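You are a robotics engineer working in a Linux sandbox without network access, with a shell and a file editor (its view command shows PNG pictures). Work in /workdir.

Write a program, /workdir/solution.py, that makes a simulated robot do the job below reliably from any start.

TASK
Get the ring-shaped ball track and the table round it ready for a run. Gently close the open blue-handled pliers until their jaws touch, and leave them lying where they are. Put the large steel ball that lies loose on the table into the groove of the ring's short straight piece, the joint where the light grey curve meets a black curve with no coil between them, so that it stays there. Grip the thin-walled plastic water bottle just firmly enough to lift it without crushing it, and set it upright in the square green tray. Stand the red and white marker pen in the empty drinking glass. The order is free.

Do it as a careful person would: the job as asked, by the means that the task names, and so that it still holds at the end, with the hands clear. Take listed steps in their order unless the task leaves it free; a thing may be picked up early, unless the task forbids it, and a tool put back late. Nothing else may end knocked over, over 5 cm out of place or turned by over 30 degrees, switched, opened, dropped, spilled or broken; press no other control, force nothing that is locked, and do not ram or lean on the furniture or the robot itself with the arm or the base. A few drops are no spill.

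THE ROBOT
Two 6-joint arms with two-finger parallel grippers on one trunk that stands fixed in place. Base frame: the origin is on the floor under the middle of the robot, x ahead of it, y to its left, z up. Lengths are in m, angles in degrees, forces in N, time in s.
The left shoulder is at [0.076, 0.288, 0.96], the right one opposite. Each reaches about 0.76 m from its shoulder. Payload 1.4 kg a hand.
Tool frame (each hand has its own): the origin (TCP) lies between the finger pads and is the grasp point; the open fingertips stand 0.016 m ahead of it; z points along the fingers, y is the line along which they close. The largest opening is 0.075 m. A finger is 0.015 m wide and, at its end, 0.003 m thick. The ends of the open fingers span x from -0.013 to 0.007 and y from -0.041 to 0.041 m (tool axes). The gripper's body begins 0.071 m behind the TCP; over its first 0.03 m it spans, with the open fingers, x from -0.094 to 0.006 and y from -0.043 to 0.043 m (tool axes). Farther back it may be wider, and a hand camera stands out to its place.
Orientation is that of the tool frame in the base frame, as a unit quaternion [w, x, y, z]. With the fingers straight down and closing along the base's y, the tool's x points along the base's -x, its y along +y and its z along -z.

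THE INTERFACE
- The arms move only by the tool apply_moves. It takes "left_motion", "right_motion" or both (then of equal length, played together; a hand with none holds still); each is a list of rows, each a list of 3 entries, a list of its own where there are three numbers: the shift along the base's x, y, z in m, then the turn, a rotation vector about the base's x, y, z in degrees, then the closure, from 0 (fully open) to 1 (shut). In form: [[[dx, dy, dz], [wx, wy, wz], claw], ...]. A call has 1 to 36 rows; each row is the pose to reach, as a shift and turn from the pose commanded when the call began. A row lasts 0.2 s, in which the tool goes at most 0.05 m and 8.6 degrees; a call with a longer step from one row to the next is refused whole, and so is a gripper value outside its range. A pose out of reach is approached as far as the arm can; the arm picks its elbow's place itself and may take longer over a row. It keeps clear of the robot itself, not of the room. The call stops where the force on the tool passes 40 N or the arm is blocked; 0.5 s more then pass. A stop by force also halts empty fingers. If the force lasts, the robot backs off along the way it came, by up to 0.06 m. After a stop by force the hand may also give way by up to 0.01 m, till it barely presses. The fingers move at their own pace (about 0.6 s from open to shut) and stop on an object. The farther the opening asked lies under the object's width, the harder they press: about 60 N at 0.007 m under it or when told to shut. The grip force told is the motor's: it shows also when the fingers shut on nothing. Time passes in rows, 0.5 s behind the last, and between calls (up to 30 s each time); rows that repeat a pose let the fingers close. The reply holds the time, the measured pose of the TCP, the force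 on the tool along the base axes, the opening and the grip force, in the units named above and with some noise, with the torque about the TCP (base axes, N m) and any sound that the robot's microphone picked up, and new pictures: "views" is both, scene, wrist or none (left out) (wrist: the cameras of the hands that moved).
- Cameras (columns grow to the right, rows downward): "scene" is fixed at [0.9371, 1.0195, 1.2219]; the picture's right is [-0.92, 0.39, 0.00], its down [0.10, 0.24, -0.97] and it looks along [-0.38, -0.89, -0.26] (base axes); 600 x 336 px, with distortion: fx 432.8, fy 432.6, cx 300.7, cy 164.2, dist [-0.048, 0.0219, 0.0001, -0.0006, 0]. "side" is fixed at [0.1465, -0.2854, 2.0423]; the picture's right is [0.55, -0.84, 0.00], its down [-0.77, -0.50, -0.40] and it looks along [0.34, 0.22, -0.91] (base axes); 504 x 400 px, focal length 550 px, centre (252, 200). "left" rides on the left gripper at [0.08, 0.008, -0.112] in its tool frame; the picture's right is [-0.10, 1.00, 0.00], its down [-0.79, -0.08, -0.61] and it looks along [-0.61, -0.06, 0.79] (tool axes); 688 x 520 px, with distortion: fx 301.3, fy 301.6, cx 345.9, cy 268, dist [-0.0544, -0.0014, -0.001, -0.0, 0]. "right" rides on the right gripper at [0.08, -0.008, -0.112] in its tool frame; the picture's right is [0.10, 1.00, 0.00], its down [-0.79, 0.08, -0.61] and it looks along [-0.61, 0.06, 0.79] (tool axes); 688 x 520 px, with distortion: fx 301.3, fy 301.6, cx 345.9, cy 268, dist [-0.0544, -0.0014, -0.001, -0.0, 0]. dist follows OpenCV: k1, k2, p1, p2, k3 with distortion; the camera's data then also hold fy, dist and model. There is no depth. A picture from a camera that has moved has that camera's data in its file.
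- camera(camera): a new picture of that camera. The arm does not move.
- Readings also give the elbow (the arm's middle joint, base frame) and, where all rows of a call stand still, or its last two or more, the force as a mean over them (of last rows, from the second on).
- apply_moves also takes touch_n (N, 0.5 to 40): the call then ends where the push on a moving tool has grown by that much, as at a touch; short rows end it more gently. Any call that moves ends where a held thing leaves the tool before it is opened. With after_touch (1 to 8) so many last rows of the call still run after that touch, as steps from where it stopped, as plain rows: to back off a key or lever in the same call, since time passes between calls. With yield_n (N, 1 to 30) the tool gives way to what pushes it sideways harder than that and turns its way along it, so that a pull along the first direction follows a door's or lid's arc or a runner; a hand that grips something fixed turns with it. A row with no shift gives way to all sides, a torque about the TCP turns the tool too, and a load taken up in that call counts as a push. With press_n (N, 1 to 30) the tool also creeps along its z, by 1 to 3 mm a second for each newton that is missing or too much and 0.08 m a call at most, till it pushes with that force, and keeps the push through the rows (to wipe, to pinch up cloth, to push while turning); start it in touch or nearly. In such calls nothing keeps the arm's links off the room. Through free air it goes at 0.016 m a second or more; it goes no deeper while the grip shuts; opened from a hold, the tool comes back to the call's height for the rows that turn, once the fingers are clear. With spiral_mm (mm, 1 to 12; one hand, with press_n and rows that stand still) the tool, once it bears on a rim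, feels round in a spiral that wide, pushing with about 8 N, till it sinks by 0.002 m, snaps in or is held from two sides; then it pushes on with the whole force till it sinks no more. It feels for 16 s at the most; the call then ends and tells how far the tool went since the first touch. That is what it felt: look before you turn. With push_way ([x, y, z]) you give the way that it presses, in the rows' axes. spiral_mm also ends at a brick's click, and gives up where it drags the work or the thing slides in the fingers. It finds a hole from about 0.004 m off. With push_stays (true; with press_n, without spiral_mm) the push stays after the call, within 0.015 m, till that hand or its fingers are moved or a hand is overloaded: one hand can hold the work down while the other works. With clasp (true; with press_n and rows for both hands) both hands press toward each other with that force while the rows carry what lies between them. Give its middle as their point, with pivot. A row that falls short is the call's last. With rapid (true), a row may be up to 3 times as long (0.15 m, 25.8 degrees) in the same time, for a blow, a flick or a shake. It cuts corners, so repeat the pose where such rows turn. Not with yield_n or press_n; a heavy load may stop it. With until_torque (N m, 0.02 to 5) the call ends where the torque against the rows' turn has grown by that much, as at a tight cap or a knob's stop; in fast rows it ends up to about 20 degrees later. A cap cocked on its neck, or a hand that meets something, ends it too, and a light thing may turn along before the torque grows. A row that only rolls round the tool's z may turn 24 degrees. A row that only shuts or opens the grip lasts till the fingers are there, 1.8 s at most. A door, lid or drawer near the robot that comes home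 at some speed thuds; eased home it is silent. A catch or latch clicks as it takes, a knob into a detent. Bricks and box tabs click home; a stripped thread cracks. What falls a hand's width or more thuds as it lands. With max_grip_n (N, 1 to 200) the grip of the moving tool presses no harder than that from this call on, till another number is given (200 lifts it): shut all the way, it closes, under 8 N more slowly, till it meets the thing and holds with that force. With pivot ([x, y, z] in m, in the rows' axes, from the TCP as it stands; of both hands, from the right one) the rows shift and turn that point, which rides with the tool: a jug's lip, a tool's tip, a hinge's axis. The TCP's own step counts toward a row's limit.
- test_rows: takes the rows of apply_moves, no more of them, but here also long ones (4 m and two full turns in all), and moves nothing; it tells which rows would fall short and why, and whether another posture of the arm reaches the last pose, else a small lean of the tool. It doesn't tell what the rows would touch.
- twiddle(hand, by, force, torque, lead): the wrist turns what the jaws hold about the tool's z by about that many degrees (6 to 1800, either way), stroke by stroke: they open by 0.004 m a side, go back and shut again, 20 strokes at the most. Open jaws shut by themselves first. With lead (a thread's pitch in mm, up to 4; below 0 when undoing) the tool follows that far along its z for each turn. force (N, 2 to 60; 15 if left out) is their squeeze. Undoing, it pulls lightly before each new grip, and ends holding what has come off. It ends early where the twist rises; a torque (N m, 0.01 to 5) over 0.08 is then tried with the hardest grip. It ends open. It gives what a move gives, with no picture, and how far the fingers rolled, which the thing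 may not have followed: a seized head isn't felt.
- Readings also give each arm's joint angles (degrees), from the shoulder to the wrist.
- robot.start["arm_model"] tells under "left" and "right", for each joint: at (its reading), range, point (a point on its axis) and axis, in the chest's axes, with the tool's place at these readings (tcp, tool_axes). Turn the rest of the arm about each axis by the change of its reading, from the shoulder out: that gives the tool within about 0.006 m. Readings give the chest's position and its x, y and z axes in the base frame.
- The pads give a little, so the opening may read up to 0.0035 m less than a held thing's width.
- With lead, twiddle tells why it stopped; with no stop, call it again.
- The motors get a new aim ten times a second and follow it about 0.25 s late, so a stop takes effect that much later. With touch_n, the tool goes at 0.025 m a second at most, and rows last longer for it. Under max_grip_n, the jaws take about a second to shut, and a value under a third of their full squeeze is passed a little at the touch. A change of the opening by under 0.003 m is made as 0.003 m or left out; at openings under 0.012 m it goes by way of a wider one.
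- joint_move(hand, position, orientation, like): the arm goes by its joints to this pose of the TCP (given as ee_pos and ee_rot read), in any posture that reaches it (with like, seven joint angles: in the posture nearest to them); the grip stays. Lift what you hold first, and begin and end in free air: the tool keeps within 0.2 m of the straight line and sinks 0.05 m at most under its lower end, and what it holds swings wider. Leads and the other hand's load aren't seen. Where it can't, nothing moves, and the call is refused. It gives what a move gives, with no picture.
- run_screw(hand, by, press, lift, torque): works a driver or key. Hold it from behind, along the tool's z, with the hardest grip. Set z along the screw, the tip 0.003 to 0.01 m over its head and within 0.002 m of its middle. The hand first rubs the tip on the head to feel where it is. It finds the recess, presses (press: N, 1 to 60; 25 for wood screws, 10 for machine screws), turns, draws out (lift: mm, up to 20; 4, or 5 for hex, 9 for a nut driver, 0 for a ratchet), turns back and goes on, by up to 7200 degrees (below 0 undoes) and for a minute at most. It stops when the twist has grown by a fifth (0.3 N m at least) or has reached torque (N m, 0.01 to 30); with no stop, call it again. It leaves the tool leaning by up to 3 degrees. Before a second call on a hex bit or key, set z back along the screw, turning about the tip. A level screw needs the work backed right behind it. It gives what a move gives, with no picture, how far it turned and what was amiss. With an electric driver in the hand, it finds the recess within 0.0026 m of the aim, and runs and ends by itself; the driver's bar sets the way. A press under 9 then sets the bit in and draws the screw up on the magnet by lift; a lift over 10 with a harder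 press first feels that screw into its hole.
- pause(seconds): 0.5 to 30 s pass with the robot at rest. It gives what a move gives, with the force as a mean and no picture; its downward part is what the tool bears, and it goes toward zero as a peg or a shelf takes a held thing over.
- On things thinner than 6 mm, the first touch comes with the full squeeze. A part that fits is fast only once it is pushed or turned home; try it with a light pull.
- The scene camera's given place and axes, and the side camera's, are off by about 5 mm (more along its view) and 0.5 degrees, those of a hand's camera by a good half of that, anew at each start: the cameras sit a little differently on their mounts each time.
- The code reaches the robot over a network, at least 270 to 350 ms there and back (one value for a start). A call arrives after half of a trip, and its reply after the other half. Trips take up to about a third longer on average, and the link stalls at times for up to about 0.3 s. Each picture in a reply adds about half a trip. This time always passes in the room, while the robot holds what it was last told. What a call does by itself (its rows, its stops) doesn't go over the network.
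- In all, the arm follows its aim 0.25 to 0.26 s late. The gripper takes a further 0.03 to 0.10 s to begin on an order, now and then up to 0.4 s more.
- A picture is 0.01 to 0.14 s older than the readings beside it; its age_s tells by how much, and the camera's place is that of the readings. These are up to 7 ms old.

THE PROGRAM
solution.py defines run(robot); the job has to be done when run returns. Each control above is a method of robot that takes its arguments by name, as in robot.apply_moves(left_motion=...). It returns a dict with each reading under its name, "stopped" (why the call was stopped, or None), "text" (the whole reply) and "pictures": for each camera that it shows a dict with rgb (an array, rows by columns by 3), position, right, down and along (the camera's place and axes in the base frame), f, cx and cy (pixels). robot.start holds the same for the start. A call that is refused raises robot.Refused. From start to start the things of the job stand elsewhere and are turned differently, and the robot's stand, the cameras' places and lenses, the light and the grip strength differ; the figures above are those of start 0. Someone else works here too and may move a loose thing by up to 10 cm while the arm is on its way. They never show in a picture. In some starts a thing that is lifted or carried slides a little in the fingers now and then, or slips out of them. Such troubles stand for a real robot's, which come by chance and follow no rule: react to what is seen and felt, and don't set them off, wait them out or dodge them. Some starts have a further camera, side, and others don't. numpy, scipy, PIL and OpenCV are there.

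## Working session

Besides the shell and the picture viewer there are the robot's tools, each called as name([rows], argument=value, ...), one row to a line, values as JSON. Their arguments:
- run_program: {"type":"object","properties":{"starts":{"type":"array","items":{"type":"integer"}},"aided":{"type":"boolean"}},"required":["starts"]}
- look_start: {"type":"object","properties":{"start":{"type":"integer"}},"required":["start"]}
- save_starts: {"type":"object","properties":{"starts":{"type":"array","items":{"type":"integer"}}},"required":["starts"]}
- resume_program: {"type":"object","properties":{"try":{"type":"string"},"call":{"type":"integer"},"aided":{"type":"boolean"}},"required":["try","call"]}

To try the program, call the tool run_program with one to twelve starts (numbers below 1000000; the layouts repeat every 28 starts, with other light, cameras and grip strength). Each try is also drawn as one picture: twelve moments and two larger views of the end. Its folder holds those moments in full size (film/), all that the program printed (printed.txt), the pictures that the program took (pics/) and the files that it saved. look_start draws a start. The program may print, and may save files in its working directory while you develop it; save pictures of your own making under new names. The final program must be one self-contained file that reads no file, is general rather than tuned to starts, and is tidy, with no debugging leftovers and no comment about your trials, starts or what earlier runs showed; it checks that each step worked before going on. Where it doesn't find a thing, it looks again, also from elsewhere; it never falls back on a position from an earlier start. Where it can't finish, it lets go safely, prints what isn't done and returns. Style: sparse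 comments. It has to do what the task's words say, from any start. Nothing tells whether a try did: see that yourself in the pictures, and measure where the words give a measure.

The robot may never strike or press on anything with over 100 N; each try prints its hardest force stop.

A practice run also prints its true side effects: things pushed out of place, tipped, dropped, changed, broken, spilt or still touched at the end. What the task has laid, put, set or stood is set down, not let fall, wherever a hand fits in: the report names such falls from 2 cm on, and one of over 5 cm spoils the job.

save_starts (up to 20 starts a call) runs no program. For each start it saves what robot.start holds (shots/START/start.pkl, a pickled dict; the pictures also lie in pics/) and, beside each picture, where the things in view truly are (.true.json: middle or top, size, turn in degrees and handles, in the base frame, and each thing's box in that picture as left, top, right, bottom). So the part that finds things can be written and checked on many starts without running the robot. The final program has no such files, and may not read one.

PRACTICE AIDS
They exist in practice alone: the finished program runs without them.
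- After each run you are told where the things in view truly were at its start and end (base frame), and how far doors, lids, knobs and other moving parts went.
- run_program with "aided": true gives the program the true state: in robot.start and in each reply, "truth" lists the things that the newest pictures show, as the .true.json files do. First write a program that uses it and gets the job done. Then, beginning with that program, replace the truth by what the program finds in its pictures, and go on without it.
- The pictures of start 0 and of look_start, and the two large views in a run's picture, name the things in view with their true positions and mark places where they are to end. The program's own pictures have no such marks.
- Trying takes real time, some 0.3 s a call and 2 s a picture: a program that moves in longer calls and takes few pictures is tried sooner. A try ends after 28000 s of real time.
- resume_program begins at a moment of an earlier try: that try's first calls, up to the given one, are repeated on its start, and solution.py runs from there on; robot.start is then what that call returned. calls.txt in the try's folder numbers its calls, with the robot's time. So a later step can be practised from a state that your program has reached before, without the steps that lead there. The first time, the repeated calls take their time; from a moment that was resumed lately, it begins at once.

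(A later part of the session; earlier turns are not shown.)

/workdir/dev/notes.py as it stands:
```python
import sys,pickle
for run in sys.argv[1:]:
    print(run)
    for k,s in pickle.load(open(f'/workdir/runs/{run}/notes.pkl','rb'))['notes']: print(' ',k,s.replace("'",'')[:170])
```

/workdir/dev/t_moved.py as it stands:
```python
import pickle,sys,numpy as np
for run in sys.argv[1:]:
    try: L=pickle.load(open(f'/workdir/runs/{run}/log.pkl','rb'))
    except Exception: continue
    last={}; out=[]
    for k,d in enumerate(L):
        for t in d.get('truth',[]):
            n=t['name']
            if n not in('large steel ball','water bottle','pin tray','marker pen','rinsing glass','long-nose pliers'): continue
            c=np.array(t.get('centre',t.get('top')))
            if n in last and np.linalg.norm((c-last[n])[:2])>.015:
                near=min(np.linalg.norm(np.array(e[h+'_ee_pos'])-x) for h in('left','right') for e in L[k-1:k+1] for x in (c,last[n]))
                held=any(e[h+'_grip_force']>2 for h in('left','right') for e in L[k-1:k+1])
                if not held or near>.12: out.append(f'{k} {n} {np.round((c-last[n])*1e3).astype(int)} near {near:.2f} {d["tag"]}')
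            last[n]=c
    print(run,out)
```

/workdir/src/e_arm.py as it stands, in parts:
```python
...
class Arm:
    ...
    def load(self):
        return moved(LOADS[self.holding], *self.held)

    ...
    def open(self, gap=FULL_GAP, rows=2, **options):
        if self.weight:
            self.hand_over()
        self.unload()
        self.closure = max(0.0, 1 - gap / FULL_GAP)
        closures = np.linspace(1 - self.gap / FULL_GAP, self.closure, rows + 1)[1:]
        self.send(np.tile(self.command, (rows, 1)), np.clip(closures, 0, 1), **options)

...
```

run_program(starts=[143,148,162,165,192,194,195,1010,2022,3019,40012,500017], aided=true)

```text
start 143: the program ran to its end; ended at 1013 s after 403 calls; force stops 0; side effects: none; picture: runs/021_start143/film.png
truly, at the start (base frame, m): pliers handle middle [0.445, -0.044, 0.755], turned to 25.0 degrees (shut 0.0, open 30.0); large steel ball middle [0.569, 0.059, 0.759], turned 5.0 degrees; straight track groove top [0.69, 0.156, 0.791], turned -10.0 degrees; water bottle middle [0.798, -0.12, 0.856], turned 150.0 degrees; pin tray top [0.636, -0.198, 0.752], turned -135.0 degrees; marker pen middle [0.578, -0.11, 0.759], turned -156.0 degrees; rinsing glass middle [0.703, -0.001, 0.796], turned -139.0 degrees; coil lead middle [0.519, 0.388, 0.796]; steel ball middle [0.549, 0.341, 0.798], turned -135.0 degrees; taped coil middle [0.552, 0.365, 0.789], turned -98.0 degrees; long-nose pliers middle [0.481, -0.014, 0.755], turned -45.0 degrees; speckled track curve middle [0.589, 0.231, 0.787], turned -135.0 degrees; sensor wire middle [0.616, 0.331, 0.791]; sensor wire middle [0.617, 0.344, 0.792]; sensor wire middle [0.496, 0.562, 0.754]; sensor wire middle [0.504, 0.562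, 0.755]
truly, at the end (base frame, m): pliers handle middle [0.444, -0.033, 0.755], turned to -0.0 degrees (shut 0.0, open 30.0); large steel ball middle [0.687, 0.159, 0.81], turned 28.0 degrees; straight track groove top [0.69, 0.156, 0.791], turned -10.0 degrees; water bottle middle [0.636, -0.195, 0.858], turned 150.0 degrees; pin tray top [0.636, -0.198, 0.752], turned -135.0 degrees; marker pen middle [0.723, -0.006, 0.827], turned 163.0 degrees; rinsing glass middle [0.703, -0.001, 0.796], turned -139.0 degrees; steel ball middle [0.549, 0.341, 0.798], turned -135.0 degrees; taped coil middle [0.552, 0.365, 0.789], turned -98.0 degrees; lid middle [0.636, -0.195, 0.962], turned 150.0 degrees; sensor wire middle [0.496, 0.562, 0.754]; sensor wire middle [0.504, 0.562, 0.755]; coil lead middle [0.513, 0.582, 0.752]; coil lead middle [0.524, 0.575, 0.754]; speckled track curve middle [0.589, 0.231, 0.787], turned -135.0 degrees; charcoal track curve middle [0.631, 0.483, 0.783], turned -135.0 degrees
truly, parts that move: pliers handle turns from 0 (shut) to 30 (open) degrees: 25 at the start, -0 to 25 on the way, -0 at the end; tare button slides from 0 (shut) to 2 (open) mm: -0 at the start, -0 to -0 on the way, -0 at the end; scale power button slides from 0 (shut) to 2 (open) mm: -0 at the start, -0 to -0 on the way, -0 at the end
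298    turn_pen True
404 all done
stops []
t 1013.0

start 148: the program ran to its end; ended at 871 s after 343 calls; force stops 0; side effects: none; picture: runs/021_start148/film.png
truly, at the start (base frame, m): pliers handle middle [0.374, 0.027, 0.755], turned to 25.0 degrees (shut 0.0, open 30.0); large steel ball middle [0.501, 0.125, 0.759], turned 57.0 degrees; straight track groove top [0.62, 0.227, 0.791], turned -10.0 degrees; water bottle middle [0.694, -0.019, 0.856], turned -94.0 degrees; pin tray top [0.566, -0.127, 0.752], turned -135.0 degrees; marker pen middle [0.425, -0.052, 0.759], turned -36.0 degrees; rinsing glass middle [0.582, 0.054, 0.796], turned -122.0 degrees; pin tray middle [0.566, -0.127, 0.76], turned -135.0 degrees; long-nose pliers middle [0.41, 0.057, 0.755], turned -45.0 degrees; speckled track curve middle [0.518, 0.301, 0.787], turned -135.0 degrees; lid middle [0.694, -0.019, 0.96], turned -94.0 degrees; steel ball middle [0.478, 0.411, 0.798], turned -135.0 degrees
truly, at the end (base frame, m): pliers handle middle [0.375, 0.038, 0.755], turned to -0.0 degrees (shut 0.0, open 30.0); large steel ball middle [0.619, 0.227, 0.809], turned -30.0 degrees; straight track groove top [0.619, 0.226, 0.791], turned -10.0 degrees; water bottle middle [0.566, -0.128, 0.858], turned -93.0 degrees; pin tray top [0.566, -0.127, 0.752], turned -135.0 degrees; marker pen middle [0.594, 0.058, 0.822], turned -177.0 degrees; rinsing glass middle [0.582, 0.054, 0.796], turned -122.0 degrees; coil lead middle [0.448, 0.459, 0.796]; steel ball middle [0.478, 0.411, 0.798], turned -135.0 degrees; taped coil middle [0.482, 0.435, 0.789], turned -98.0 degrees; sensor wire middle [0.545, 0.402, 0.791]; sensor wire middle [0.546, 0.414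, 0.792]; speckled track curve middle [0.518, 0.301, 0.787], turned -135.0 degrees; lid middle [0.566, -0.128, 0.962], turned -93.0 degrees; sensor wire middle [0.425, 0.632, 0.754]; sensor wire middle [0.433, 0.632, 0.755]
truly, parts that move: pliers handle turns from 0 (shut) to 30 (open) degrees: 25 at the start, -0 to 25 on the way, -0 at the end; tare button slides from 0 (shut) to 2 (open) mm: -0 at the start, -0 to -0 on the way, -0 at the end; scale power button slides from 0 (shut) to 2 (open) mm: -0 at the start, -0 to -0 on the way, -0 at the end
344 all done
stops []
t 870.8

start 162: the program ran to its end; ended at 882 s after 366 calls; force stops 0; side effects: none; picture: runs/021_start162/film.png
truly, at the start (base frame, m): pliers handle middle [0.409, -0.079, 0.755], turned to 25.0 degrees (shut 0.0, open 30.0); large steel ball middle [0.57, 0.061, 0.759], turned -107.0 degrees; straight track groove top [0.655, 0.121, 0.791], turned -10.0 degrees; water bottle middle [0.805, -0.261, 0.856], turned -136.0 degrees; pin tray top [0.601, -0.233, 0.752], turned -135.0 degrees; marker pen middle [0.525, -0.153, 0.759], turned -114.0 degrees; rinsing glass middle [0.633, -0.027, 0.796], turned -101.0 degrees; coil lead middle [0.483, 0.353, 0.796]; steel ball middle [0.513, 0.305, 0.798], turned -135.0 degrees; taped coil middle [0.517, 0.329, 0.789], turned -98.0 degrees; long-nose pliers middle [0.446, -0.049, 0.755], turned -45.0 degrees; sensor wire middle [0.581, 0.296, 0.791]; sensor wire middle [0.581, 0.308, 0.792]; speckled track curve middle [0.554, 0.195, 0.787], turned -135.0 degrees; sensor wire middle [0.46, 0.526, 0.754]; sensor wire middle [0.468, 0.526, 0.755]
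truly, at the end (base frame, m): pliers handle middle [0.409, -0.067, 0.755], turned to -0.0 degrees (shut 0.0, open 30.0); large steel ball middle [0.652, 0.119, 0.809], turned -134.0 degrees; straight track groove top [0.655, 0.117, 0.791], turned -10.0 degrees; water bottle middle [0.599, -0.234, 0.858], turned -136.0 degrees; pin tray top [0.601, -0.233, 0.752], turned -135.0 degrees; marker pen middle [0.64, -0.011, 0.825], turned -107.0 degrees; rinsing glass middle [0.633, -0.027, 0.796], turned -101.0 degrees; coil lead middle [0.483, 0.353, 0.796]; taped coil middle [0.517, 0.329, 0.789], turned -98.0 degrees; lid middle [0.599, -0.234, 0.962], turned -136.0 degrees; sensor wire middle [0.46, 0.526, 0.754]; sensor wire middle [0.468, 0.526, 0.755]; coil lead middle [0.478, 0.547, 0.752]; coil lead middle [0.489, 0.539, 0.754]; charcoal track curve middle [0.596, 0.448, 0.783], turned -135.0 degrees; speckled track curve middle [0.554, 0.195, 0.787], turned -135.0 degrees
truly, parts that move: pliers handle turns from 0 (shut) to 30 (open) degrees: 25 at the start, -0 to 25 on the way, -0 at the end; tare button slides from 0 (shut) to 2 (open) mm: -0 at the start, -0 to -0 on the way, -0 at the end; scale power button slides from 0 (shut) to 2 (open) mm: -0 at the start, -0 to -0 on the way, -0 at the end
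367 all done
stops []
t 881.5

start 165: the program ran to its end; ended at 1293 s after 510 calls; force stops 0; side effects: none; picture: runs/021_start165/film.png
truly, at the start (base frame, m): pliers handle middle [0.445, -0.044, 0.755], turned to 25.0 degrees (shut 0.0, open 30.0); large steel ball middle [0.614, 0.074, 0.759], turned 158.0 degrees; straight track groove top [0.69, 0.156, 0.791], turned -10.0 degrees; water bottle middle [0.774, -0.25, 0.856], turned -89.0 degrees; pin tray top [0.636, -0.198, 0.752], turned -135.0 degrees; marker pen middle [0.542, -0.124, 0.759], turned -128.0 degrees; rinsing glass middle [0.686, -0.035, 0.796], turned 67.0 degrees; coil lead middle [0.519, 0.388, 0.796]; steel ball middle [0.549, 0.341, 0.798], turned -135.0 degrees; taped coil middle [0.552, 0.365, 0.789], turned -98.0 degrees; long-nose pliers middle [0.481, -0.014, 0.755], turned -45.0 degrees; speckled track curve middle [0.589, 0.231, 0.787], turned -135.0 degrees; sensor wire middle [0.616, 0.331, 0.791]; sensor wire middle [0.496, 0.562, 0.754]; sensor wire middle [0.504, 0.562, 0.755]; coil lead middle [0.524, 0.575, 0.754]
truly, at the end (base frame, m): pliers handle middle [0.444, -0.032, 0.755], turned to -0.0 degrees (shut 0.0, open 30.0); large steel ball middle [0.689, 0.155, 0.809], turned 159.0 degrees; straight track groove top [0.69, 0.153, 0.791], turned -9.0 degrees; water bottle middle [0.632, -0.2, 0.858], turned -84.0 degrees; pin tray top [0.636, -0.198, 0.752], turned -135.0 degrees; marker pen middle [0.686, -0.036, 0.829], turned -34.0 degrees; rinsing glass middle [0.686, -0.035, 0.796], turned 67.0 degrees; coil lead middle [0.519, 0.388, 0.796]; steel ball middle [0.549, 0.341, 0.798], turned -135.0 degrees; taped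 coil middle [0.552, 0.365, 0.789], turned -98.0 degrees; lid middle [0.632, -0.2, 0.962], turned -84.0 degrees; sensor wire middle [0.496, 0.562, 0.754]; sensor wire middle [0.504, 0.562, 0.755]; coil lead middle [0.513, 0.582, 0.752]; coil lead middle [0.524, 0.575, 0.754]; speckled track curve middle [0.589, 0.231, 0.787], turned -135.0 degrees
truly, parts that move: pliers handle turns from 0 (shut) to 30 (open) degrees: 25 at the start, -0 to 25 on the way, -0 at the end; tare button slides from 0 (shut) to 2 (open) mm: -0 at the start, -0 to -0 on the way, -0 at the end; scale power button slides from 0 (shut) to 2 (open) mm: -0 at the start, -0 to -0 on the way, -0 at the end
149    doubt ball True
149 put the ball in the groove: no ball at the known place
196    doubt ball False
338    doubt pen True
338 stand the pen in the glass: no pen at the known place
400    turn_pen True
511 all done
stops []
t 1292.7

start 192: the program ran to its end; ended at 883 s after 356 calls; force stops 0; side effects: none; picture: runs/021_start192/film.png
truly, at the start (base frame, m): pliers handle middle [0.374, -0.044, 0.755], turned to 25.0 degrees (shut 0.0, open 30.0); large steel ball middle [0.532, 0.041, 0.759], turned 74.0 degrees; straight track groove top [0.62, 0.156, 0.791], turned -10.0 degrees; water bottle middle [0.787, -0.213, 0.856], turned 104.0 degrees; pin tray top [0.566, -0.198, 0.752], turned -135.0 degrees; marker pen middle [0.478, -0.136, 0.759], turned 19.0 degrees; rinsing glass middle [0.615, -0.001, 0.796], turned -178.0 degrees; coil lead middle [0.448, 0.388, 0.796]; steel ball middle [0.478, 0.341, 0.798], turned -135.0 degrees; taped coil middle [0.482, 0.365, 0.789], turned -98.0 degrees; speckled track curve middle [0.518, 0.231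, 0.787], turned -135.0 degrees; sensor wire middle [0.545, 0.331, 0.791]; sensor wire middle [0.546, 0.344, 0.792]; long-nose pliers middle [0.41, -0.014, 0.755], turned -45.0 degrees; jumper wire middle [0.621, 0.35, 0.796]; sensor wire middle [0.425, 0.562, 0.754]
truly, at the end (base frame, m): pliers handle middle [0.374, -0.032, 0.755], turned to -0.0 degrees (shut 0.0, open 30.0); large steel ball middle [0.617, 0.158, 0.809], turned 94.0 degrees; straight track groove top [0.62, 0.156, 0.791], turned -10.0 degrees; water bottle middle [0.566, -0.2, 0.858], turned 104.0 degrees; pin tray top [0.566, -0.198, 0.752], turned -135.0 degrees; marker pen middle [0.62, -0.001, 0.829], turned -26.0 degrees; rinsing glass middle [0.615, -0.001, 0.796], turned -178.0 degrees; coil lead middle [0.448, 0.388, 0.796]; steel ball middle [0.478, 0.341, 0.798], turned -135.0 degrees; taped coil middle [0.482, 0.365, 0.789], turned -98.0 degrees; lid middle [0.566, -0.2, 0.962], turned 104.0 degrees; sensor wire middle [0.425, 0.562, 0.754]; sensor wire middle [0.433, 0.562, 0.755]; coil lead middle [0.454, 0.575, 0.754]; coil lead middle [0.442, 0.582, 0.752]; charcoal track curve middle [0.56, 0.483, 0.783], turned -135.0 degrees
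truly, parts that move: pliers handle turns from 0 (shut) to 30 (open) degrees: 25 at the start, -0 to 25 on the way, -0 at the end; tare button slides from 0 (shut) to 2 (open) mm: -0 at the start, -0 to -0 on the way, -0 at the end; scale power button slides from 0 (shut) to 2 (open) mm: -0 at the start, -0 to -0 on the way, -0 at the end
357 all done
stops []
t 882.6

start 194: the program ran to its end; ended at 869 s after 362 calls; force stops 0; side effects: none; picture: runs/021_start194/film.png
truly, at the start (base frame, m): pliers handle middle [0.339, -0.009, 0.755], turned to 25.0 degrees (shut 0.0, open 30.0); large steel ball middle [0.476, 0.079, 0.759], turned -71.0 degrees; straight track groove top [0.584, 0.192, 0.791], turned -10.0 degrees; water bottle middle [0.75, -0.098, 0.856], turned -53.0 degrees; pin tray top [0.53, -0.163, 0.752], turned -135.0 degrees; marker pen middle [0.445, -0.064, 0.759], turned -135.0 degrees; rinsing glass middle [0.555, 0.043, 0.796], turned 175.0 degrees; steel ball middle [0.443, 0.376, 0.798], turned -135.0 degrees; coil lead middle [0.412, 0.424, 0.796]; taped coil middle [0.446, 0.4, 0.789], turned -98.0 degrees; speckled track curve middle [0.483, 0.266, 0.787], turned -135.0 degrees; sensor wire middle [0.51, 0.366, 0.791]; sensor wire middle [0.511, 0.379, 0.792]; long-nose pliers middle [0.375, 0.022, 0.755], turned -45.0 degrees; jumper wire middle [0.586, 0.385, 0.796]; jumper wire middle [0.598, 0.368, 0.799]
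truly, at the end (base frame, m): pliers handle middle [0.339, 0.004, 0.755], turned to -0.0 degrees (shut 0.0, open 30.0); large steel ball middle [0.58, 0.194, 0.809], turned -54.0 degrees; straight track groove top [0.584, 0.192, 0.791], turned -10.0 degrees; water bottle middle [0.532, -0.162, 0.858], turned -56.0 degrees; pin tray top [0.531, -0.162, 0.752], turned -135.0 degrees; marker pen middle [0.576, 0.041, 0.827], turned -4.0 degrees; rinsing glass middle [0.555, 0.043, 0.796], turned 175.0 degrees; coil lead middle [0.412, 0.424, 0.796]; steel ball middle [0.443, 0.376, 0.798], turned -135.0 degrees; taped coil middle [0.446, 0.4, 0.789], turned -98.0 degrees; sensor wire middle [0.511, 0.379, 0.792]; sensor wire middle [0.51, 0.366, 0.791]; lid middle [0.532, -0.162, 0.962], turned -56.0 degrees; speckled track curve middle [0.483, 0.266, 0.787], turned -135.0 degrees; sensor wire middle [0.389, 0.597, 0.754]; charcoal track curve middle [0.525, 0.519, 0.783], turned -135.0 degrees
truly, parts that move: pliers handle turns from 0 (shut) to 30 (open) degrees: 25 at the start, -0 to 25 on the way, -0 at the end; tare button slides from 0 (shut) to 2 (open) mm: -0 at the start, -0 to -0 on the way, -0 at the end; scale power button slides from 0 (shut) to 2 (open) mm: -0 at the start, -0 to -0 on the way, -0 at the end
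363 all done
stops []
t 869.0

start 195: the program ran to its end; ended at 859 s after 341 calls; force stops 0; side effects: none; picture: runs/021_start195/film.png
truly, at the start (base frame, m): pliers handle middle [0.409, -0.009, 0.755], turned to 25.0 degrees (shut 0.0, open 30.0); large steel ball middle [0.583, 0.107, 0.759], turned -70.0 degrees; straight track groove top [0.655, 0.192, 0.791], turned -10.0 degrees; water bottle middle [0.747, -0.068, 0.856], turned -74.0 degrees; pin tray top [0.601, -0.163, 0.752], turned -135.0 degrees; marker pen middle [0.516, -0.064, 0.759], turned -135.0 degrees; rinsing glass middle [0.622, 0.032, 0.796], turned 163.0 degrees; long-nose pliers middle [0.446, 0.021, 0.755], turned -45.0 degrees; speckled track curve middle [0.554, 0.266, 0.787], turned -135.0 degrees
truly, at the end (base frame, m): pliers handle middle [0.409, 0.002, 0.755], turned to 0.0 degrees (shut 0.0, open 30.0); large steel ball middle [0.651, 0.193, 0.809], turned -50.0 degrees; straight track groove top [0.655, 0.191, 0.791], turned -9.0 degrees; water bottle middle [0.602, -0.161, 0.858], turned -75.0 degrees; pin tray top [0.601, -0.163, 0.752], turned -135.0 degrees; marker pen middle [0.639, 0.023, 0.827], turned -18.0 degrees; rinsing glass middle [0.622, 0.032, 0.796], turned 163.0 degrees; coil lead middle [0.483, 0.424, 0.796]; taped coil middle [0.517, 0.4, 0.789], turned -98.0 degrees; speckled track curve middle [0.554, 0.266, 0.787], turned -135.0 degrees; sensor wire middle [0.46, 0.597, 0.754]; lid middle [0.602, -0.161, 0.962], turned -75.0 degrees; sensor wire middle [0.468, 0.597, 0.755]; coil lead middle [0.489, 0.61, 0.754]; coil lead middle [0.478, 0.617, 0.752]; charcoal track curve middle [0.596, 0.519, 0.783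], turned -135.0 degrees
truly, parts that move: pliers handle turns from 0 (shut) to 30 (open) degrees: 25 at the start, -0 to 25 on the way, 0 at the end; tare button slides from 0 (shut) to 2 (open) mm: -0 at the start, -0 to -0 on the way, -0 at the end; scale power button slides from 0 (shut) to 2 (open) mm: -0 at the start, -0 to -0 on the way, -0 at the end
342 all done
stops []
t 858.9

start 1010: the program ran to its end; ended at 1015 s after 401 calls; force stops 0; side effects: none; picture: runs/021_start1010/film.png
truly, at the start (base frame, m): pliers handle middle [0.339, -0.009, 0.755], turned to 25.0 degrees (shut 0.0, open 30.0); large steel ball middle [0.5, 0.095, 0.759], turned -144.0 degrees; straight track groove top [0.584, 0.192, 0.791], turned -10.0 degrees; water bottle middle [0.668, -0.209, 0.856], turned -46.0 degrees; pin tray top [0.53, -0.163, 0.752], turned -135.0 degrees; marker pen middle [0.474, 0.036, 0.759], turned -46.0 degrees; rinsing glass middle [0.598, 0.04, 0.796], turned -179.0 degrees; pin tray middle [0.53, -0.163, 0.76], turned -135.0 degrees; lid middle [0.668, -0.209, 0.96], turned -46.0 degrees; long-nose pliers middle [0.375, 0.021, 0.755], turned -45.0 degrees; speckled track curve middle [0.483, 0.266, 0.787], turned -135.0 degrees; steel ball middle [0.443, 0.376, 0.798], turned -135.0 degrees; coil lead middle [0.412, 0.424, 0.796]; taped coil middle [0.446, 0.4, 0.789], turned -98.0 degrees; straight track piece middle [0.583, 0.187, 0.781], turned -10.0 degrees
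truly, at the end (base frame, m): pliers handle middle [0.338, 0.004, 0.755], turned to -0.0 degrees (shut 0.0, open 30.0); large steel ball middle [0.581, 0.192, 0.809], turned -27.0 degrees; straight track groove top [0.584, 0.19, 0.791], turned -10.0 degrees; water bottle middle [0.528, -0.17, 0.858], turned -45.0 degrees; pin tray top [0.53, -0.163, 0.752], turned -135.0 degrees; marker pen middle [0.619, 0.042, 0.827], turned -174.0 degrees; rinsing glass middle [0.598, 0.04, 0.796], turned -179.0 degrees; coil lead middle [0.412, 0.424, 0.796]; steel ball middle [0.443, 0.376, 0.798], turned -135.0 degrees; taped coil middle [0.446, 0.4, 0.789], turned -98.0 degrees; lid middle [0.528, -0.17, 0.962], turned -45.0 degrees; speckled track curve middle [0.483, 0.266, 0.787], turned -135.0 degrees; charcoal track curve middle [0.525, 0.519, 0.783], turned -135.0 degrees; sensor wire middle [0.39, 0.597, 0.754]; sensor wire middle [0.398, 0.597, 0.755]; jumper wire middle [0.586, 0.385, 0.796]
truly, parts that move: pliers handle turns from 0 (shut) to 30 (open) degrees: 25 at the start, -0 to 25 on the way, -0 at the end; tare button slides from 0 (shut) to 2 (open) mm: -0 at the start, -0 to -0 on the way, -0 at the end; scale power button slides from 0 (shut) to 2 (open) mm: -0 at the start, -0 to -0 on the way, -0 at the end
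214 set the bottle in the tray: the bottle slipped out
402 all done
stops [(213, 'held thing l')]
t 1014.5

start 2022: the program ran to its end; ended at 888 s after 358 calls; force stops 0; side effects: none; picture: runs/021_start2022/film.png
truly, at the start (base frame, m): pliers handle middle [0.445, -0.044, 0.755], turned to 25.0 degrees (shut 0.0, open 30.0); large steel ball middle [0.598, 0.08, 0.759], turned 31.0 degrees; straight track groove top [0.69, 0.156, 0.791], turned -10.0 degrees; water bottle middle [0.752, -0.082, 0.856], turned 12.0 degrees; pin tray top [0.636, -0.198, 0.752], turned -135.0 degrees; marker pen middle [0.603, -0.047, 0.759], turned 132.0 degrees; rinsing glass middle [0.672, -0.008, 0.796], turned 27.0 degrees; steel ball middle [0.549, 0.341, 0.798], turned -135.0 degrees; taped coil middle [0.552, 0.365, 0.789], turned -98.0 degrees; speckled track curve middle [0.589, 0.231, 0.787], turned -135.0 degrees; sensor wire middle [0.616, 0.331, 0.791]; sensor wire middle [0.617, 0.344, 0.792]; pin tray middle [0.636, -0.198, 0.76], turned -135.0 degrees; sensor wire middle [0.496, 0.562, 0.754]; sensor wire middle [0.504, 0.562, 0.755]; jumper wire middle [0.692, 0.35, 0.796]
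truly, at the end (base frame, m): pliers handle middle [0.444, -0.033, 0.755], turned to -0.0 degrees (shut 0.0, open 30.0); large steel ball middle [0.684, 0.156, 0.81], turned 38.0 degrees; straight track groove top [0.69, 0.153, 0.791], turned -9.0 degrees; water bottle middle [0.631, -0.189, 0.858], turned 3.0 degrees; pin tray top [0.635, -0.196, 0.752], turned -135.0 degrees; marker pen middle [0.692, 0.0, 0.827], turned 29.0 degrees; rinsing glass middle [0.672, -0.008, 0.796], turned 27.0 degrees; coil lead middle [0.519, 0.388, 0.796]; steel ball middle [0.549, 0.341, 0.798], turned -135.0 degrees; taped coil middle [0.552, 0.365, 0.789], turned -98.0 degrees; sensor wire middle [0.496, 0.562, 0.754]; sensor wire middle [0.504, 0.562, 0.755]; lid middle [0.631, -0.189, 0.962], turned 3.0 degrees; coil lead middle [0.513, 0.582, 0.752]; coil lead middle [0.524, 0.575, 0.754]; speckled track curve middle [0.589, 0.231, 0.787], turned -135.0 degrees
truly, parts that move: pliers handle turns from 0 (shut) to 30 (open) degrees: 25 at the start, -0 to 25 on the way, -0 at the end; tare button slides from 0 (shut) to 2 (open) mm: -0 at the start, -0 to -0 on the way, -0 at the end; scale power button slides from 0 (shut) to 2 (open) mm: -0 at the start, -0 to -0 on the way, -0 at the end
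240 set the bottle in the tray: the bottle slipped out
359 all done
stops [(239, 'held thing l')]
t 887.6

start 3019: the program ran to its end; ended at 1124 s after 451 calls; force stops 0; side effects: none; picture: runs/021_start3019/film.png
truly, at the start (base frame, m): pliers handle middle [0.409, -0.079, 0.755], turned to 25.0 degrees (shut 0.0, open 30.0); large steel ball middle [0.564, 0.035, 0.759], turned 165.0 degrees; straight track groove top [0.655, 0.121, 0.791], turned -10.0 degrees; water bottle middle [0.809, -0.229, 0.856], turned 51.0 degrees; pin tray top [0.601, -0.233, 0.752], turned -135.0 degrees; marker pen middle [0.59, -0.06, 0.759], turned 33.0 degrees; rinsing glass middle [0.733, -0.156, 0.796], turned 97.0 degrees; coil lead middle [0.483, 0.353, 0.796]; steel ball middle [0.514, 0.305, 0.798], turned -135.0 degrees; taped coil middle [0.517, 0.329, 0.789], turned -98.0 degrees; long-nose pliers middle [0.446, -0.049, 0.755], turned -45.0 degrees; sensor wire middle [0.581, 0.296, 0.791]; sensor wire middle [0.581, 0.308, 0.792]; speckled track curve middle [0.554, 0.195, 0.787], turned -135.0 degrees; sensor wire middle [0.46, 0.526, 0.754]; sensor wire middle [0.468, 0.526, 0.755]
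truly, at the end (base frame, m): pliers handle middle [0.409, -0.066, 0.755], turned to -0.0 degrees (shut 0.0, open 30.0); large steel ball middle [0.653, 0.121, 0.809], turned -173.0 degrees; straight track groove top [0.655, 0.12, 0.791], turned -10.0 degrees; water bottle middle [0.602, -0.233, 0.858], turned 49.0 degrees; pin tray top [0.601, -0.233, 0.752], turned -135.0 degrees; marker pen middle [0.734, -0.152, 0.829], turned -18.0 degrees; rinsing glass middle [0.733, -0.156, 0.796], turned 97.0 degrees; steel ball middle [0.514, 0.305, 0.798], turned -135.0 degrees; taped coil middle [0.517, 0.329, 0.789], turned -98.0 degrees; lid middle [0.602, -0.233, 0.962], turned 49.0 degrees; sensor wire middle [0.46, 0.526, 0.754]; sensor wire middle [0.468, 0.526, 0.755]; coil lead middle [0.478, 0.546, 0.752]; coil lead middle [0.489, 0.539, 0.754]; sensor wire middle [0.581, 0.308, 0.792]; sensor wire middle [0.581, 0.296, 0.791]
truly, parts that move: pliers handle turns from 0 (shut) to 30 (open) degrees: 25 at the start, -0 to 25 on the way, -0 at the end; tare button slides from 0 (shut) to 2 (open) mm: -0 at the start, -0 to -0 on the way, -0 at the end; scale power button slides from 0 (shut) to 2 (open) mm: -0 at the start, -0 to -0 on the way, -0 at the end
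281    doubt pen True
281 stand the pen in the glass: no pen at the known place
325    doubt pen False
340    turn_pen True
452 all done
stops []
t 1124.2

start 40012: the program ran to its end; ended at 1225 s after 495 calls; force stops 0; side effects: none; picture: runs/021_start40012/film.png
truly, at the start (base frame, m): pliers handle middle [0.409, -0.009, 0.755], turned to 25.0 degrees (shut 0.0, open 30.0); large steel ball middle [0.569, 0.082, 0.759], turned 27.0 degrees; straight track groove top [0.655, 0.192, 0.791], turned -10.0 degrees; water bottle middle [0.74, -0.22, 0.856], turned -77.0 degrees; pin tray top [0.601, -0.163, 0.752], turned -135.0 degrees; marker pen middle [0.638, -0.028, 0.759], turned 108.0 degrees; rinsing glass middle [0.769, 0.03, 0.796], turned -38.0 degrees; long-nose pliers middle [0.446, 0.021, 0.755], turned -45.0 degrees; speckled track curve middle [0.554, 0.266, 0.787], turned -135.0 degrees; steel ball middle [0.514, 0.376, 0.798], turned -135.0 degrees
truly, at the end (base frame, m): pliers handle middle [0.409, 0.003, 0.755], turned to -0.0 degrees (shut 0.0, open 30.0); large steel ball middle [0.654, 0.189, 0.809], turned 30.0 degrees; straight track groove top [0.655, 0.187, 0.791], turned -9.0 degrees; water bottle middle [0.597, -0.165, 0.858], turned -77.0 degrees; pin tray top [0.601, -0.163, 0.752], turned -135.0 degrees; marker pen middle [0.768, 0.026, 0.829], turned 119.0 degrees; rinsing glass middle [0.769, 0.03, 0.796], turned -37.0 degrees; coil lead middle [0.483, 0.424, 0.796]; steel ball middle [0.514, 0.376, 0.798], turned -135.0 degrees; taped coil middle [0.517, 0.4, 0.789], turned -98.0 degrees; sensor wire middle [0.581, 0.366, 0.791]; speckled track curve middle [0.554, 0.266, 0.787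], turned -135.0 degrees; lid middle [0.597, -0.165, 0.962], turned -77.0 degrees; sensor wire middle [0.46, 0.597, 0.754]; sensor wire middle [0.468, 0.597, 0.755]; coil lead middle [0.489, 0.61, 0.754]
truly, parts that move: pliers handle turns from 0 (shut) to 30 (open) degrees: 25 at the start, -0 to 25 on the way, -0 at the end; tare button slides from 0 (shut) to 2 (open) mm: -0 at the start, -0 to -0 on the way, -0 at the end; scale power button slides from 0 (shut) to 2 (open) mm: -0 at the start, -0 to -0 on the way, -0 at the end
290    turn_pen True
326    doubt pen True
326 stand the pen in the glass: no pen at the known place
384    turn_pen True
496 all done
stops []
t 1224.5

start 500017: the program ran to its end; ended at 1021 s after 417 calls; force stops 0; side effects: none; picture: runs/021_start500017/film.png
truly, at the start (base frame, m): pliers handle middle [0.409, -0.009, 0.755], turned to 25.0 degrees (shut 0.0, open 30.0); large steel ball middle [0.542, 0.092, 0.759], turned -178.0 degrees; straight track groove top [0.655, 0.192, 0.791], turned -10.0 degrees; water bottle middle [0.772, 0.001, 0.856], turned 172.0 degrees; pin tray top [0.601, -0.163, 0.752], turned -135.0 degrees; marker pen middle [0.516, -0.064, 0.759], turned -135.0 degrees; rinsing glass middle [0.631, 0.052, 0.796], turned 21.0 degrees; long-nose pliers middle [0.446, 0.021, 0.755], turned -45.0 degrees; speckled track curve middle [0.554, 0.266, 0.787], turned -135.0 degrees; steel ball middle [0.514, 0.376, 0.798], turned -135.0 degrees; pin tray middle [0.601, -0.163, 0.76], turned -135.0 degrees; coil lead middle [0.483, 0.424, 0.796]
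truly, at the end (base frame, m): pliers handle middle [0.409, 0.003, 0.755], turned to -0.0 degrees (shut 0.0, open 30.0); large steel ball middle [0.651, 0.191, 0.809], turned -157.0 degrees; straight track groove top [0.654, 0.189, 0.791], turned -9.0 degrees; water bottle middle [0.602, -0.164, 0.858], turned 169.0 degrees; pin tray top [0.601, -0.163, 0.752], turned -135.0 degrees; marker pen middle [0.65, 0.039, 0.827], turned -28.0 degrees; rinsing glass middle [0.631, 0.052, 0.796], turned 21.0 degrees; coil lead middle [0.483, 0.424, 0.796]; steel ball middle [0.514, 0.376, 0.798], turned -135.0 degrees; taped coil middle [0.517, 0.4, 0.789], turned -98.0 degrees; sensor wire middle [0.581, 0.379, 0.792]; sensor wire middle [0.581, 0.366, 0.791]; speckled track curve middle [0.554, 0.266, 0.787], turned -135.0 degrees; lid middle [0.602, -0.164, 0.962], turned 169.0 degrees; sensor wire middle [0.46, 0.597, 0.754]; sensor wire middle [0.468, 0.597, 0.755]
truly, parts that move: pliers handle turns from 0 (shut) to 30 (open) degrees: 25 at the start, -0 to 25 on the way, -0 at the end; tare button slides from 0 (shut) to 2 (open) mm: -0 at the start, -0 to -0 on the way, -0 at the end; scale power button slides from 0 (shut) to 2 (open) mm: -0 at the start, -0 to -0 on the way, -0 at the end
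223 set the bottle in the tray: the bottle slipped out
418 all done
stops [(222, 'held thing l')]
t 1020.4
```

```bash
cd /workdir; cat dev/calls.py; python3 dev/t_moved.py $(cd runs; ls -d 021*); for r in $(cd runs; ls -d 021*); do python3 dev/notes.py $r | grep -E "start|close |doubt" | awk '{printf "%s;", $0} END {print ""}' | sed 's/  */ /g; s/close //g'; done
```

```text
exec(open('/workdir/dev/lib.py').read())
L=pickle.load(open(f'/workdir/runs/{sys.argv[1]}/log.pkl','rb'))
a,b=int(sys.argv[2]),int(sys.argv[3]); h=None; names=sys.argv[4:]
for k,d in enumerate(L):
    A=d['args']; h=next((x for x in HANDS if x+'_motion' in A),A.get('hand',A.get('camera',h)))
    if not a<=k<b or h is None or d['call']=='pause': continue
    rows=A.get(h+'_motion',[]); tr=[t for t in d.get('truth',[]) if any(t['name'].startswith(n) for n in names)]
    print(k,d['call'][:5],h[0],'t%.0f'%d.get('time',0),len(rows) or '',np.round(np.array(rows[-1][0])*1e3,1) if rows else '','p',np.round(np.array(d[h+'_ee_pos'])*1e3,1),'g%.1f/%.0f'%(d[h+'_finger_gap']*1e3,d[h+'_grip_force']),'F',np.round(d[h+'_wrist_force']).astype(int),d.get('stopped') or '',[(t.get('centre',t.get('top')),t.get('now',t.get('tilt',t.get('yaw')))) for t in tr] or '', 'SOUND' if 'heard' in d.get('text','') or 'sound' in d.get('text','') else '')
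021_start1010 []
021_start143 []
021_start148 []
021_start162 []
021_start165 ['328 marker pen [28 48  0] near 0.05 stand_pen']
021_start192 []
021_start194 []
021_start195 []
021_start2022 []
021_start3019 []
021_start40012 ['323 marker pen [68  4  1] near 0.08 stand_pen']
021_start500017 []
021_start1010; 86 pliers 0.82 [-0.8 0.8] 0.0; 90 pliers 0.81 [ 0. -0.8] 0.0; 132 ball 0.86 [-0.8 -1.6] 0.0; 139 ball 0.88 [0. 0.8] 0.0; 324 pen 0.81 [0.4 0.3] 0.0; 335 pen 0.75 [-0.2 -0.1] -1.0; 354 glass 0.64 [0. 0.8] 0.0;
021_start143; 86 pliers 0.68 [0.8 0. ] 0.0; 90 pliers 0.74 [0. 0.8] 0.0; 132 ball 0.85 [ 0.8 -1.6] 0.0; 138 ball 0.8 [4. 0.] 0.0; 273 pen 0.72 [ 0. -0.1] 0.0; 281 pen 0.63 [ 0. -0.1] -1.0; 334 pen 0.77 [-0.2 0. ] -1.0; 340 pen 0.71 [-1.7 0.2] 2.0; 361 glass 0.69 [0. 0.] 0.0;
021_start148; 85 pliers 0.78 [ 0. -1.6] 0.0; 89 pliers 0.81 [ 0.8 -0.8] 0.0; 137 ball 0.88 [-2.4 -0.8] 0.0; 142 ball 0.91 [0. 0.8] 0.0; 269 pen 0.82 [0.4 0.5] -1.0; 275 pen 0.7 [-0.5 -0.6] -1.0; 298 glass 0.62 [ 0. -0.8] 0.0;
021_start162; 84 pliers 0.8 [0.8 0. ] 0.0; 92 pliers 0.8 [-0.8 0. ] -1.0; 142 ball 0.77 [-0.8 -0.8] 0.0; 151 ball 0.58 [-0.8 1.6] 0.0; 284 pen 0.52 [-0.2 0.1] -1.0; 297 pen 0.59 [ 1.5 -0.7] 0.0; 322 glass 0.87 [0. 0.8] 0.0;
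021_start165; 83 pliers 0.61 [-0.8 0. ] 0.0; 94 pliers 0.67 [ 0.8 -1.6] 0.0; 141 ball 0.74 [-1.6 -0.8] 0.0; 149 ball none; 149 doubt ball True; 188 ball 0.74 [-3.2 -0.8] 0.0; 196 ball none; 196 doubt ball False; 328 pen 0.55 [-0.5 0.4] -2.0; 338 pen none; 338 doubt pen True; 378 pen 0.65 [-1.1 0.8] 0.0; 382 pen 0.62 [-0.2 0.1] 0.0; 437 pen 0.8 [-2.7 0.4] 1.0; 441 pen 0.77 [-1.1 0.2] 1.0; 461 glass 0.71 [ 0. -0.8] 0.0;
021_start192; 83 pliers 0.74 [ 1.6 -0.8] 0.0; 87 pliers 0.76 [-0.8 0. ] 0.0; 130 ball 0.79 [ 0.8 -1.6] 0.0; 139 ball 0.71 [ 4. -2.4] 0.0; 267 pen 0.8 [ 0.1 -0.2] 0.0; 282 pen 0.82 [-0.1 0.2] 0.0; 313 glass 0.67 [ 0. -0.8] 0.0;
021_start194; 84 pliers 0.81 [ 0.8 -0.8] 0.0; 89 pliers 0.82 [0. 0.] 0.0; 132 ball 0.77 [ 2.4 -3.2] 0.0; 140 ball 0.61 [ 9.6 -4.8] 0.0; 282 pen 0.91 [ 0. -0.] 0.0; 286 pen 0.84 [ 0.1 -0.1] -1.0; 318 glass 0.5 [0. 0.] 0.0;
021_start195; 84 pliers 0.68 [ 0.8 -1.6] 0.0; 90 pliers 0.73 [0.8 1.6] 0.0; 134 ball 0.71 [ 0. -2.4] 0.0; 138 ball 0.58 [ 3.2 -3.2] 0.0; 265 pen 0.84 [-0.4 0.4] 0.0; 275 pen 0.83 [ 0.4 -0.4] 0.0; 298 glass 0.59 [0.8 0. ] 0.0;
021_start2022; 85 pliers 0.5 [-2.4 2.4] 0.0; 96 pliers 0.42 [-0.8 0. ] 1.0; 148 ball 0.77 [ 0.8 -1.6] 0.0; 156 ball 0.56 [ 5.6 -0.8] 0.0; 282 pen 0.79 [-0.1 -0.1] 0.0; 296 pen 0.74 [-0.2 -0.2] 0.0; 316 glass 0.77 [0. 0.8] 0.0;
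021_start3019; 85 pliers 0.74 [-3.2 0. ] 0.0; 89 pliers 0.72 [1.6 0. ] 0.0; 131 ball 0.84 [0. 0.] 0.0; 139 ball 0.78 [ 2.4 -0.8] 0.0; 272 pen 0.6 [ 0.8 -1.2] 2.0; 281 pen none; 281 doubt pen True; 321 pen 0.56 [ 0.4 -0.6] 2.0; 325 pen none; 325 doubt pen False; 377 pen 0.9 [-1.6 -0.1] 1.0; 389 pen 0.84 [-0.1 -0. ] -1.0; 408 glass 0.73 [0. 0.] 0.0;
021_start40012; 85 pliers 0.72 [ 0.8 -2.4] 0.0; 89 pliers 0.76 [-0.8 0. ] 1.0; 130 ball 0.84 [-0.8 -0.8] 0.0; 136 ball 0.76 [ 1.6 -0.8] 0.0; 267 pen 0.72 [-0.3 -0.1] 1.0; 273 pen 0.56 [0.2 0.1] 0.0; 326 pen none; 326 doubt pen True; 363 pen 0.5 [ 0.7 -0.2] -3.0; 367 pen 0.61 [ 0.7 -0.2] 2.0; 419 pen 0.79 [-0.8 0.8] 0.0; 429 pen 0.78 [-0.4 0.4] 0.0; 454 glass 0.46 [ 0. -3.2] 0.0;
021_start500017; 83 pliers 0.73 [ 0.8 -0.8] 0.0; 92 pliers 0.77 [ 0.8 -1.6] 0.0; 133 ball 0.87 [ 0. -1.6] 0.0; 141 ball 0.79 [3.2 0.8] 0.0; 339 pen 0.84 [-0.8 0.8] 1.0; 347 pen 0.78 [ 0. -0.] 0.0; 376 glass 0.48 [0. 0.8] 0.0;
```

```bash
cd /workdir; python3 dev/calls.py 021_start1010 204 216 'water bottle'; python3 dev/calls.py 021_start2022 222 242 'water bottle'; python3 dev/calls.py 021_start500017 212 225 'water bottle'
```

```text
204 camer l t0   p [ 471.5   43.4 1079.4] g74.9/0 F [-2  1 -1]  [([0.668, -0.209, 0.856], 0)] 
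205 apply r t515 6 [19.4 13.7  0.1] p [ 646.5 -224.   866.8] g74.9/0 F [-2  0  0]  [([0.668, -0.209, 0.856], 0)] 
208 camer l t0   p [ 471.5   43.2 1079.4] g74.9/0 F [-2  1  0]  [([0.668, -0.209, 0.856], 0)] 
209 apply r t520 6 [16.4 13.7  0.6] p [ 662.3 -210.4  867.7] g74.9/0 F [-5 -1  1]  [([0.668, -0.209, 0.856], 0)] 
211 apply r t524 4 [0. 0. 0.] p [ 662.5 -210.1  865.8] g62.1/10 F [-4  0  1]  [([0.668, -0.209, 0.856], 0)] 
212 apply r t526 4 [0. 0. 0.] p [ 662.6 -210.   865.8] g62.1/10 F [-5  0  2]  [([0.668, -0.209, 0.857], 0)] 
213 apply r t531 15 [-13.  -12.9  70.6] p [ 649.4 -217.2  925.7] g41.9/18 F [-3  0  0] stopped in row 15 (right hand): the held thing left the tool; the commanded pose is now the measured one [([0.653, -0.214, 0.857], 1)] 
214 apply l t533 4 [0. 0. 0.] p [ 471.8   43.2 1079.6] g74.9/0 F [0 0 0]  [([0.653, -0.214, 0.857], 1)] 
215 apply r t535 4 [0. 0. 0.] p [ 649.3 -217.4  925.8] g62.4/0 F [-2  0  0]  [([0.652, -0.212, 0.856], 0)] 
222 camer l t0   p [ 438.2  111.5 1135.5] g74.9/0 F [ 1 -1 -1]  [([0.752, -0.082, 0.856], 0)] 
223 apply r t544 9 [18.1  4.1 -3.1] p [707.6 -97.  858.2] g74.9/0 F [-6 -2  1]  [([0.752, -0.082, 0.856], 0)] 
226 camer l t0   p [ 438.   111.1 1135.6] g74.9/0 F [0 0 1]  [([0.752, -0.082, 0.856], 0)] 
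227 apply r t551 12 [22.7  8.1  1.9] p [730.1 -89.  860.3] g74.9/0 F [-7 -2  2]  [([0.752, -0.082, 0.856], 0)] 
230 camer l t0   p [ 437.9  110.9 1135.9] g74.9/0 F [ 2 -1  0]  [([0.752, -0.082, 0.856], 0)] 
231 apply r t558 12 [18.4  9.3  1.8] p [749.2 -80.8 862.4] g74.9/0 F [-7 -3  2]  [([0.752, -0.082, 0.856], 0)] 
233 apply r t562 4 [0. 0. 0.] p [749.3 -81.2 861.9] g62.6/4 F [-6 -2  2]  [([0.752, -0.082, 0.857], 0)] 
234 apply r t564 4 [0. 0. 0.] p [749.3 -81.2 861.9] g62.6/4 F [-6 -1  2]  [([0.752, -0.082, 0.857], 0)] 
235 apply r t568 17 [-13.8  -7.8  82.2] p [726.1 -89.7 892.4] g62.2/4 F [10  3 -4]  [([0.729, -0.088, 0.883], 2)] 
237 camer l t0   p [ 437.6  110.3 1136.8] g74.9/0 F [ 1 -1  0]  [([0.729, -0.088, 0.883], 2)] 
238 apply r t574 14 [-38.8 -48.3   1.9] p [ 685.5 -134.9  894.4] g62.2/4 F [ 6  1 -5]  [([0.687, -0.132, 0.887], 3)] 
239 apply r t579 14 [-58.2 -66.6   2.1] p [ 647.9 -189.4  936.5] g35.3/0 F [-2  0  2] stopped in row 11 (right hand): the held thing left the tool; the commanded pose is now the measured one [([0.631, -0.19, 0.858], 0)] 
240 apply l t580 4 [0. 0. 0.] p [ 437.7  110.5 1136.9] g74.9/0 F [0 0 0]  [([0.632, -0.191, 0.859], 1)] 
241 apply r t582 4 [0. 0. 0.] p [ 647.7 -189.2  936.6] g49.9/0 F [1 0 0]  [([0.631, -0.189, 0.858], 0)] 
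215 camer l t0   p [ 333.    58.3 1145.9] g74.6/0 F [ 0 -1  1]  [([0.772, 0.001, 0.856], 0)] 
216 apply r t516 15 [18.8  9.2  4.6] p [753.9  -0.7 887.5] g74.9/0 F [-14  -6   3]  [([0.772, 0.001, 0.856], 0)] 
218 apply r t518 2 [-0.4  0.1 -3.6] p [753.7  -0.2 885.4] g74.9/0 F [-1  0  0]  [([0.772, 0.001, 0.856], 0)] 
220 apply r t522 4 [0. 0. 0.] p [755.3  -1.7 886.1] g62.9/5 F [-3 -2  1]  [([0.772, 0.002, 0.857], 0)] 
221 apply r t524 4 [0. 0. 0.] p [755.4  -1.7 886.1] g62.9/6 F [-3 -1  2]  [([0.772, 0.002, 0.857], 0)] 
222 apply r t528 19 [-15.1  -3.1  88.4] p [741.3  -5.9 947.3] g50.9/0 F [-1 -1  0] stopped in row 17 (right hand): the held thing left the tool; the commanded pose is now the measured one [([0.758, -0.004, 0.856], 0)] 
223 apply l t530 4 [0. 0. 0.] p [ 332.9   58.3 1146.1] g74.6/0 F [ 0 -1  0]  [([0.758, -0.004, 0.857], 0)] 
224 apply r t532 4 [0. 0. 0.] p [741.8  -6.3 947.4] g59.8/0 F [1 1 0]  [([0.758, -0.004, 0.856], 0)] 
```

```bash
cd /workdir; cat dev/restore.py dev/z1.py; sed -n 208,218p runs/021_start1010/calls.txt | cut -c1-200; python3 - <<'E'
import pickle
L=pickle.load(open('/workdir/runs/021_start1010/log.pkl','rb'))
print(L[213]['text']); print(L[211]['text'])
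L=pickle.load(open('/workdir/runs/021_start2022/log.pkl','rb'))
print(L[239]['text'])
E
```

```text
def restore(b,run,k):
    job=Job(b); L=pickle.load(open(f'/workdir/runs/{run}/log.pkl','rb')); V=[]
    for d in L[:k+1]:
        A=d['args']
        for c,P in d['pictures'].items():
            if d['tag'] in('view','round'): P=dict(P); P['rgb']=cv2.imdecode(P['rgb'],1)[...,::-1]; v=View(c,P,d); v.tag=d['tag']; V.append(v)
        if d['call']=='joint_move': job.arms[A['hand']].command=from_reading(A['hand'],A['like'])
        for h,a in job.arms.items():
            if h+'_motion' in A:
                s,w,a.closure=A[h+'_motion'][-1]; p,r=forward(h,a.command); a.command=inverse(h,p+s,rotmat(np.radians(w))@r)
                if d.get('stopped'): a.command=from_reading(h,d[h+'_joint angles'])
    C=Calibration.__new__(Calibration); C.errors,C.table,P=pickle.load(open(f'/workdir/runs/{run}/cal.pkl','rb')); C.views=[v for v in V if v.tag=='view'][-14:]
    for v,(a,r) in zip(C.views,P): v.at,v.axes,v.errors=a,r,C.errors[v.hand]
    job.calibration=C; R=[v for v in V if v.tag=='round'][-4:]
    for v in R: C.locate(v)
    for h,a in job.arms.items(): a.errors=C.errors[h]
    job.things={n:t for n in KINDS if (t:=find(n,R,np.array([.6,0,C.table]),.33))}
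    return job
def tru(job,name): return [(t.get('centre',t.get('top')),t.get('now',t.get('tilt',t.get('yaw')))) for t in job.reading['truth'] if t['name']==name]
WATCHDOG=900
def run(robot):
    def show(tag,rep):
        b=[t for t in rep['truth'] if 'bottle' in t['name'] and 'centre' in t]
        print(tag,'t',rep['time'],np.round(np.array(rep['right_ee_pos'])*1e3).astype(int),np.round(from_reading('right',rep['right_joint angles'])[1:4],1),'F',np.round(rep['right_wrist_force']).astype(int),b[0]['centre'][2] if b else '',(rep['stopped'] or '')[8:55]); return rep
    def mv(tag,zs,**o): return show(tag,robot.apply_moves(right_motion=[[[0,0,z/1000],[0,0,0],1.0] for z in zs],**o))
    mv('slow',np.linspace(0,100,37)[1:])
    for n in range(12):
        if mv('dn%d'%n,[-1.5,-3])['stopped']: break
    show('pause',robot.pause(seconds=1)); show('pause',robot.pause(seconds=1))
    for n in range(14):
        if mv('up%d'%n,[3,6])['stopped']: break
    show('pause',robot.pause(seconds=1))
    show('open',robot.apply_moves(right_motion=[[[0,0,0],[0,0,0],0.0]]*5))
208 517.9 s camera
209 520.5 s apply_moves
210 521.8 s pause
211 524.5 s apply_moves
212 526.1 s apply_moves
213 531.1 s apply_moves
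214 532.8 s apply_moves
215 534.8 s apply_moves
216 537.7 s apply_moves
217 542.2 s apply_moves
218 546.6 s apply_moves
time: 531.1
left_ee_pos: [0.4717, 0.0431, 1.0796]
left_ee_rot: [0.439, 0.78, 0.446, 0.008]
left_wrist_force: [-0.2, 0.7, -0.4]
left_wrist_torque: [0.01, 0.01, 0.0]
left_finger_gap: 0.0749
left_grip_force: 0.1
left_joint angles: [28.8, 8.1, 0.0, 89.6, 34.3, 66.5, -81.1]
left_elbow: [0.1099, 0.2721, 1.2211]
right_ee_pos: [0.6494, -0.2172, 0.9257]
right_ee_rot: [0.618, -0.276, 0.698, 0.235]
right_wrist_force: [-3.2, 0.5, -0.4]
right_wrist_torque: [-0.07, -0.02, -0.07]
right_finger_gap: 0.0419
right_grip_force: 18.4
right_joint angles: [-3.0, 42.3, 0.0, 98.4, -40.4, 45.0, -8.1]
right_elbow: [0.2571, -0.31, 1.1551]
right joints allow a turn about the tool's z of: [120.0, -110.0]
chest position: [0.0, -0.0, 0.9598]
chest axes: [[1.0, 0.0, 0.0], [0.0, 1.0, 0.0], [0.0, 0.0, 1.0]]
stopped in row 15 (right hand): the held thing left the tool; the commanded pose is now the measured one
time: 524.5
left_ee_pos: [0.4716, 0.0429, 1.0795]
left_ee_rot: [0.44, 0.78, 0.445, 0.008]
left_wrist_force: [-1.9, 1.7, -0.9]
left_mean force: [-1.64, 1.12, -0.56]
left_wrist_torque: [0.01, 0.07, 0.04]
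left_finger_gap: 0.0749
left_grip_force: 0.0
left_joint angles: [28.8, 8.1, 0.0, 89.6, 34.3, 66.4, -81.1]
left_elbow: [0.1099, 0.2721, 1.2211]
right_ee_pos: [0.6625, -0.2101, 0.8658]
right_ee_rot: [0.612, -0.266, 0.708, 0.232]
right_wrist_force: [-4.1, -0.2, 0.7]
right_mean force: [-4.8, -0.43, 1.71]
right_wrist_torque: [-0.06, -0.05, -0.02]
right_finger_gap: 0.0621
right_grip_force: 10.1
right_joint angles: [-1.7, 52.2, 0.0, 95.1, -46.0, 47.6, -7.5]
right_elbow: [0.2889, -0.307, 1.1219]
right joints allow a turn about the tool's z of: [120.0, -110.0]
chest position: [0.0, -0.0, 0.9598]
chest axes: [[1.0, 0.0, 0.0], [0.0, 1.0, 0.0], [0.0, 0.0, 1.0]]
time: 578.6
left_ee_pos: [0.4377, 0.1106, 1.1368]
left_ee_rot: [0.422, 0.697, 0.573, 0.092]
left_wrist_force: [-0.3, -0.2, 0.1]
left_wrist_torque: [-0.02, -0.01, -0.02]
left_finger_gap: 0.0749
left_grip_force: 0.1
left_joint angles: [29.4, -3.5, 0.0, 88.7, 44.0, 83.0, -68.5]
left_elbow: [0.0639, 0.298, 1.2238]
right_ee_pos: [0.6479, -0.1894, 0.9365]
right_ee_rot: [0.627, -0.113, 0.758, 0.135]
right_wrist_force: [-1.7, 0.4, 2.1]
right_wrist_torque: [0.01, 0.0, -0.01]
right_finger_gap: 0.0353
right_grip_force: 0.0
right_joint angles: [6.8, 35.3, 0.0, 105.7, -40.6, 76.4, 1.2]
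right_elbow: [0.231, -0.2801, 1.1751]
right joints allow a turn about the tool's z of: [110.0, -120.0]
chest position: [0.0001, 0.0, 0.9601]
chest axes: [[1.0, 0.0, 0.0], [0.0, 1.0, 0.0], [0.0, 0.0, 1.0]]
stopped in row 11 (right hand): the held thing left the tool; the commanded pose is now the measured one
```

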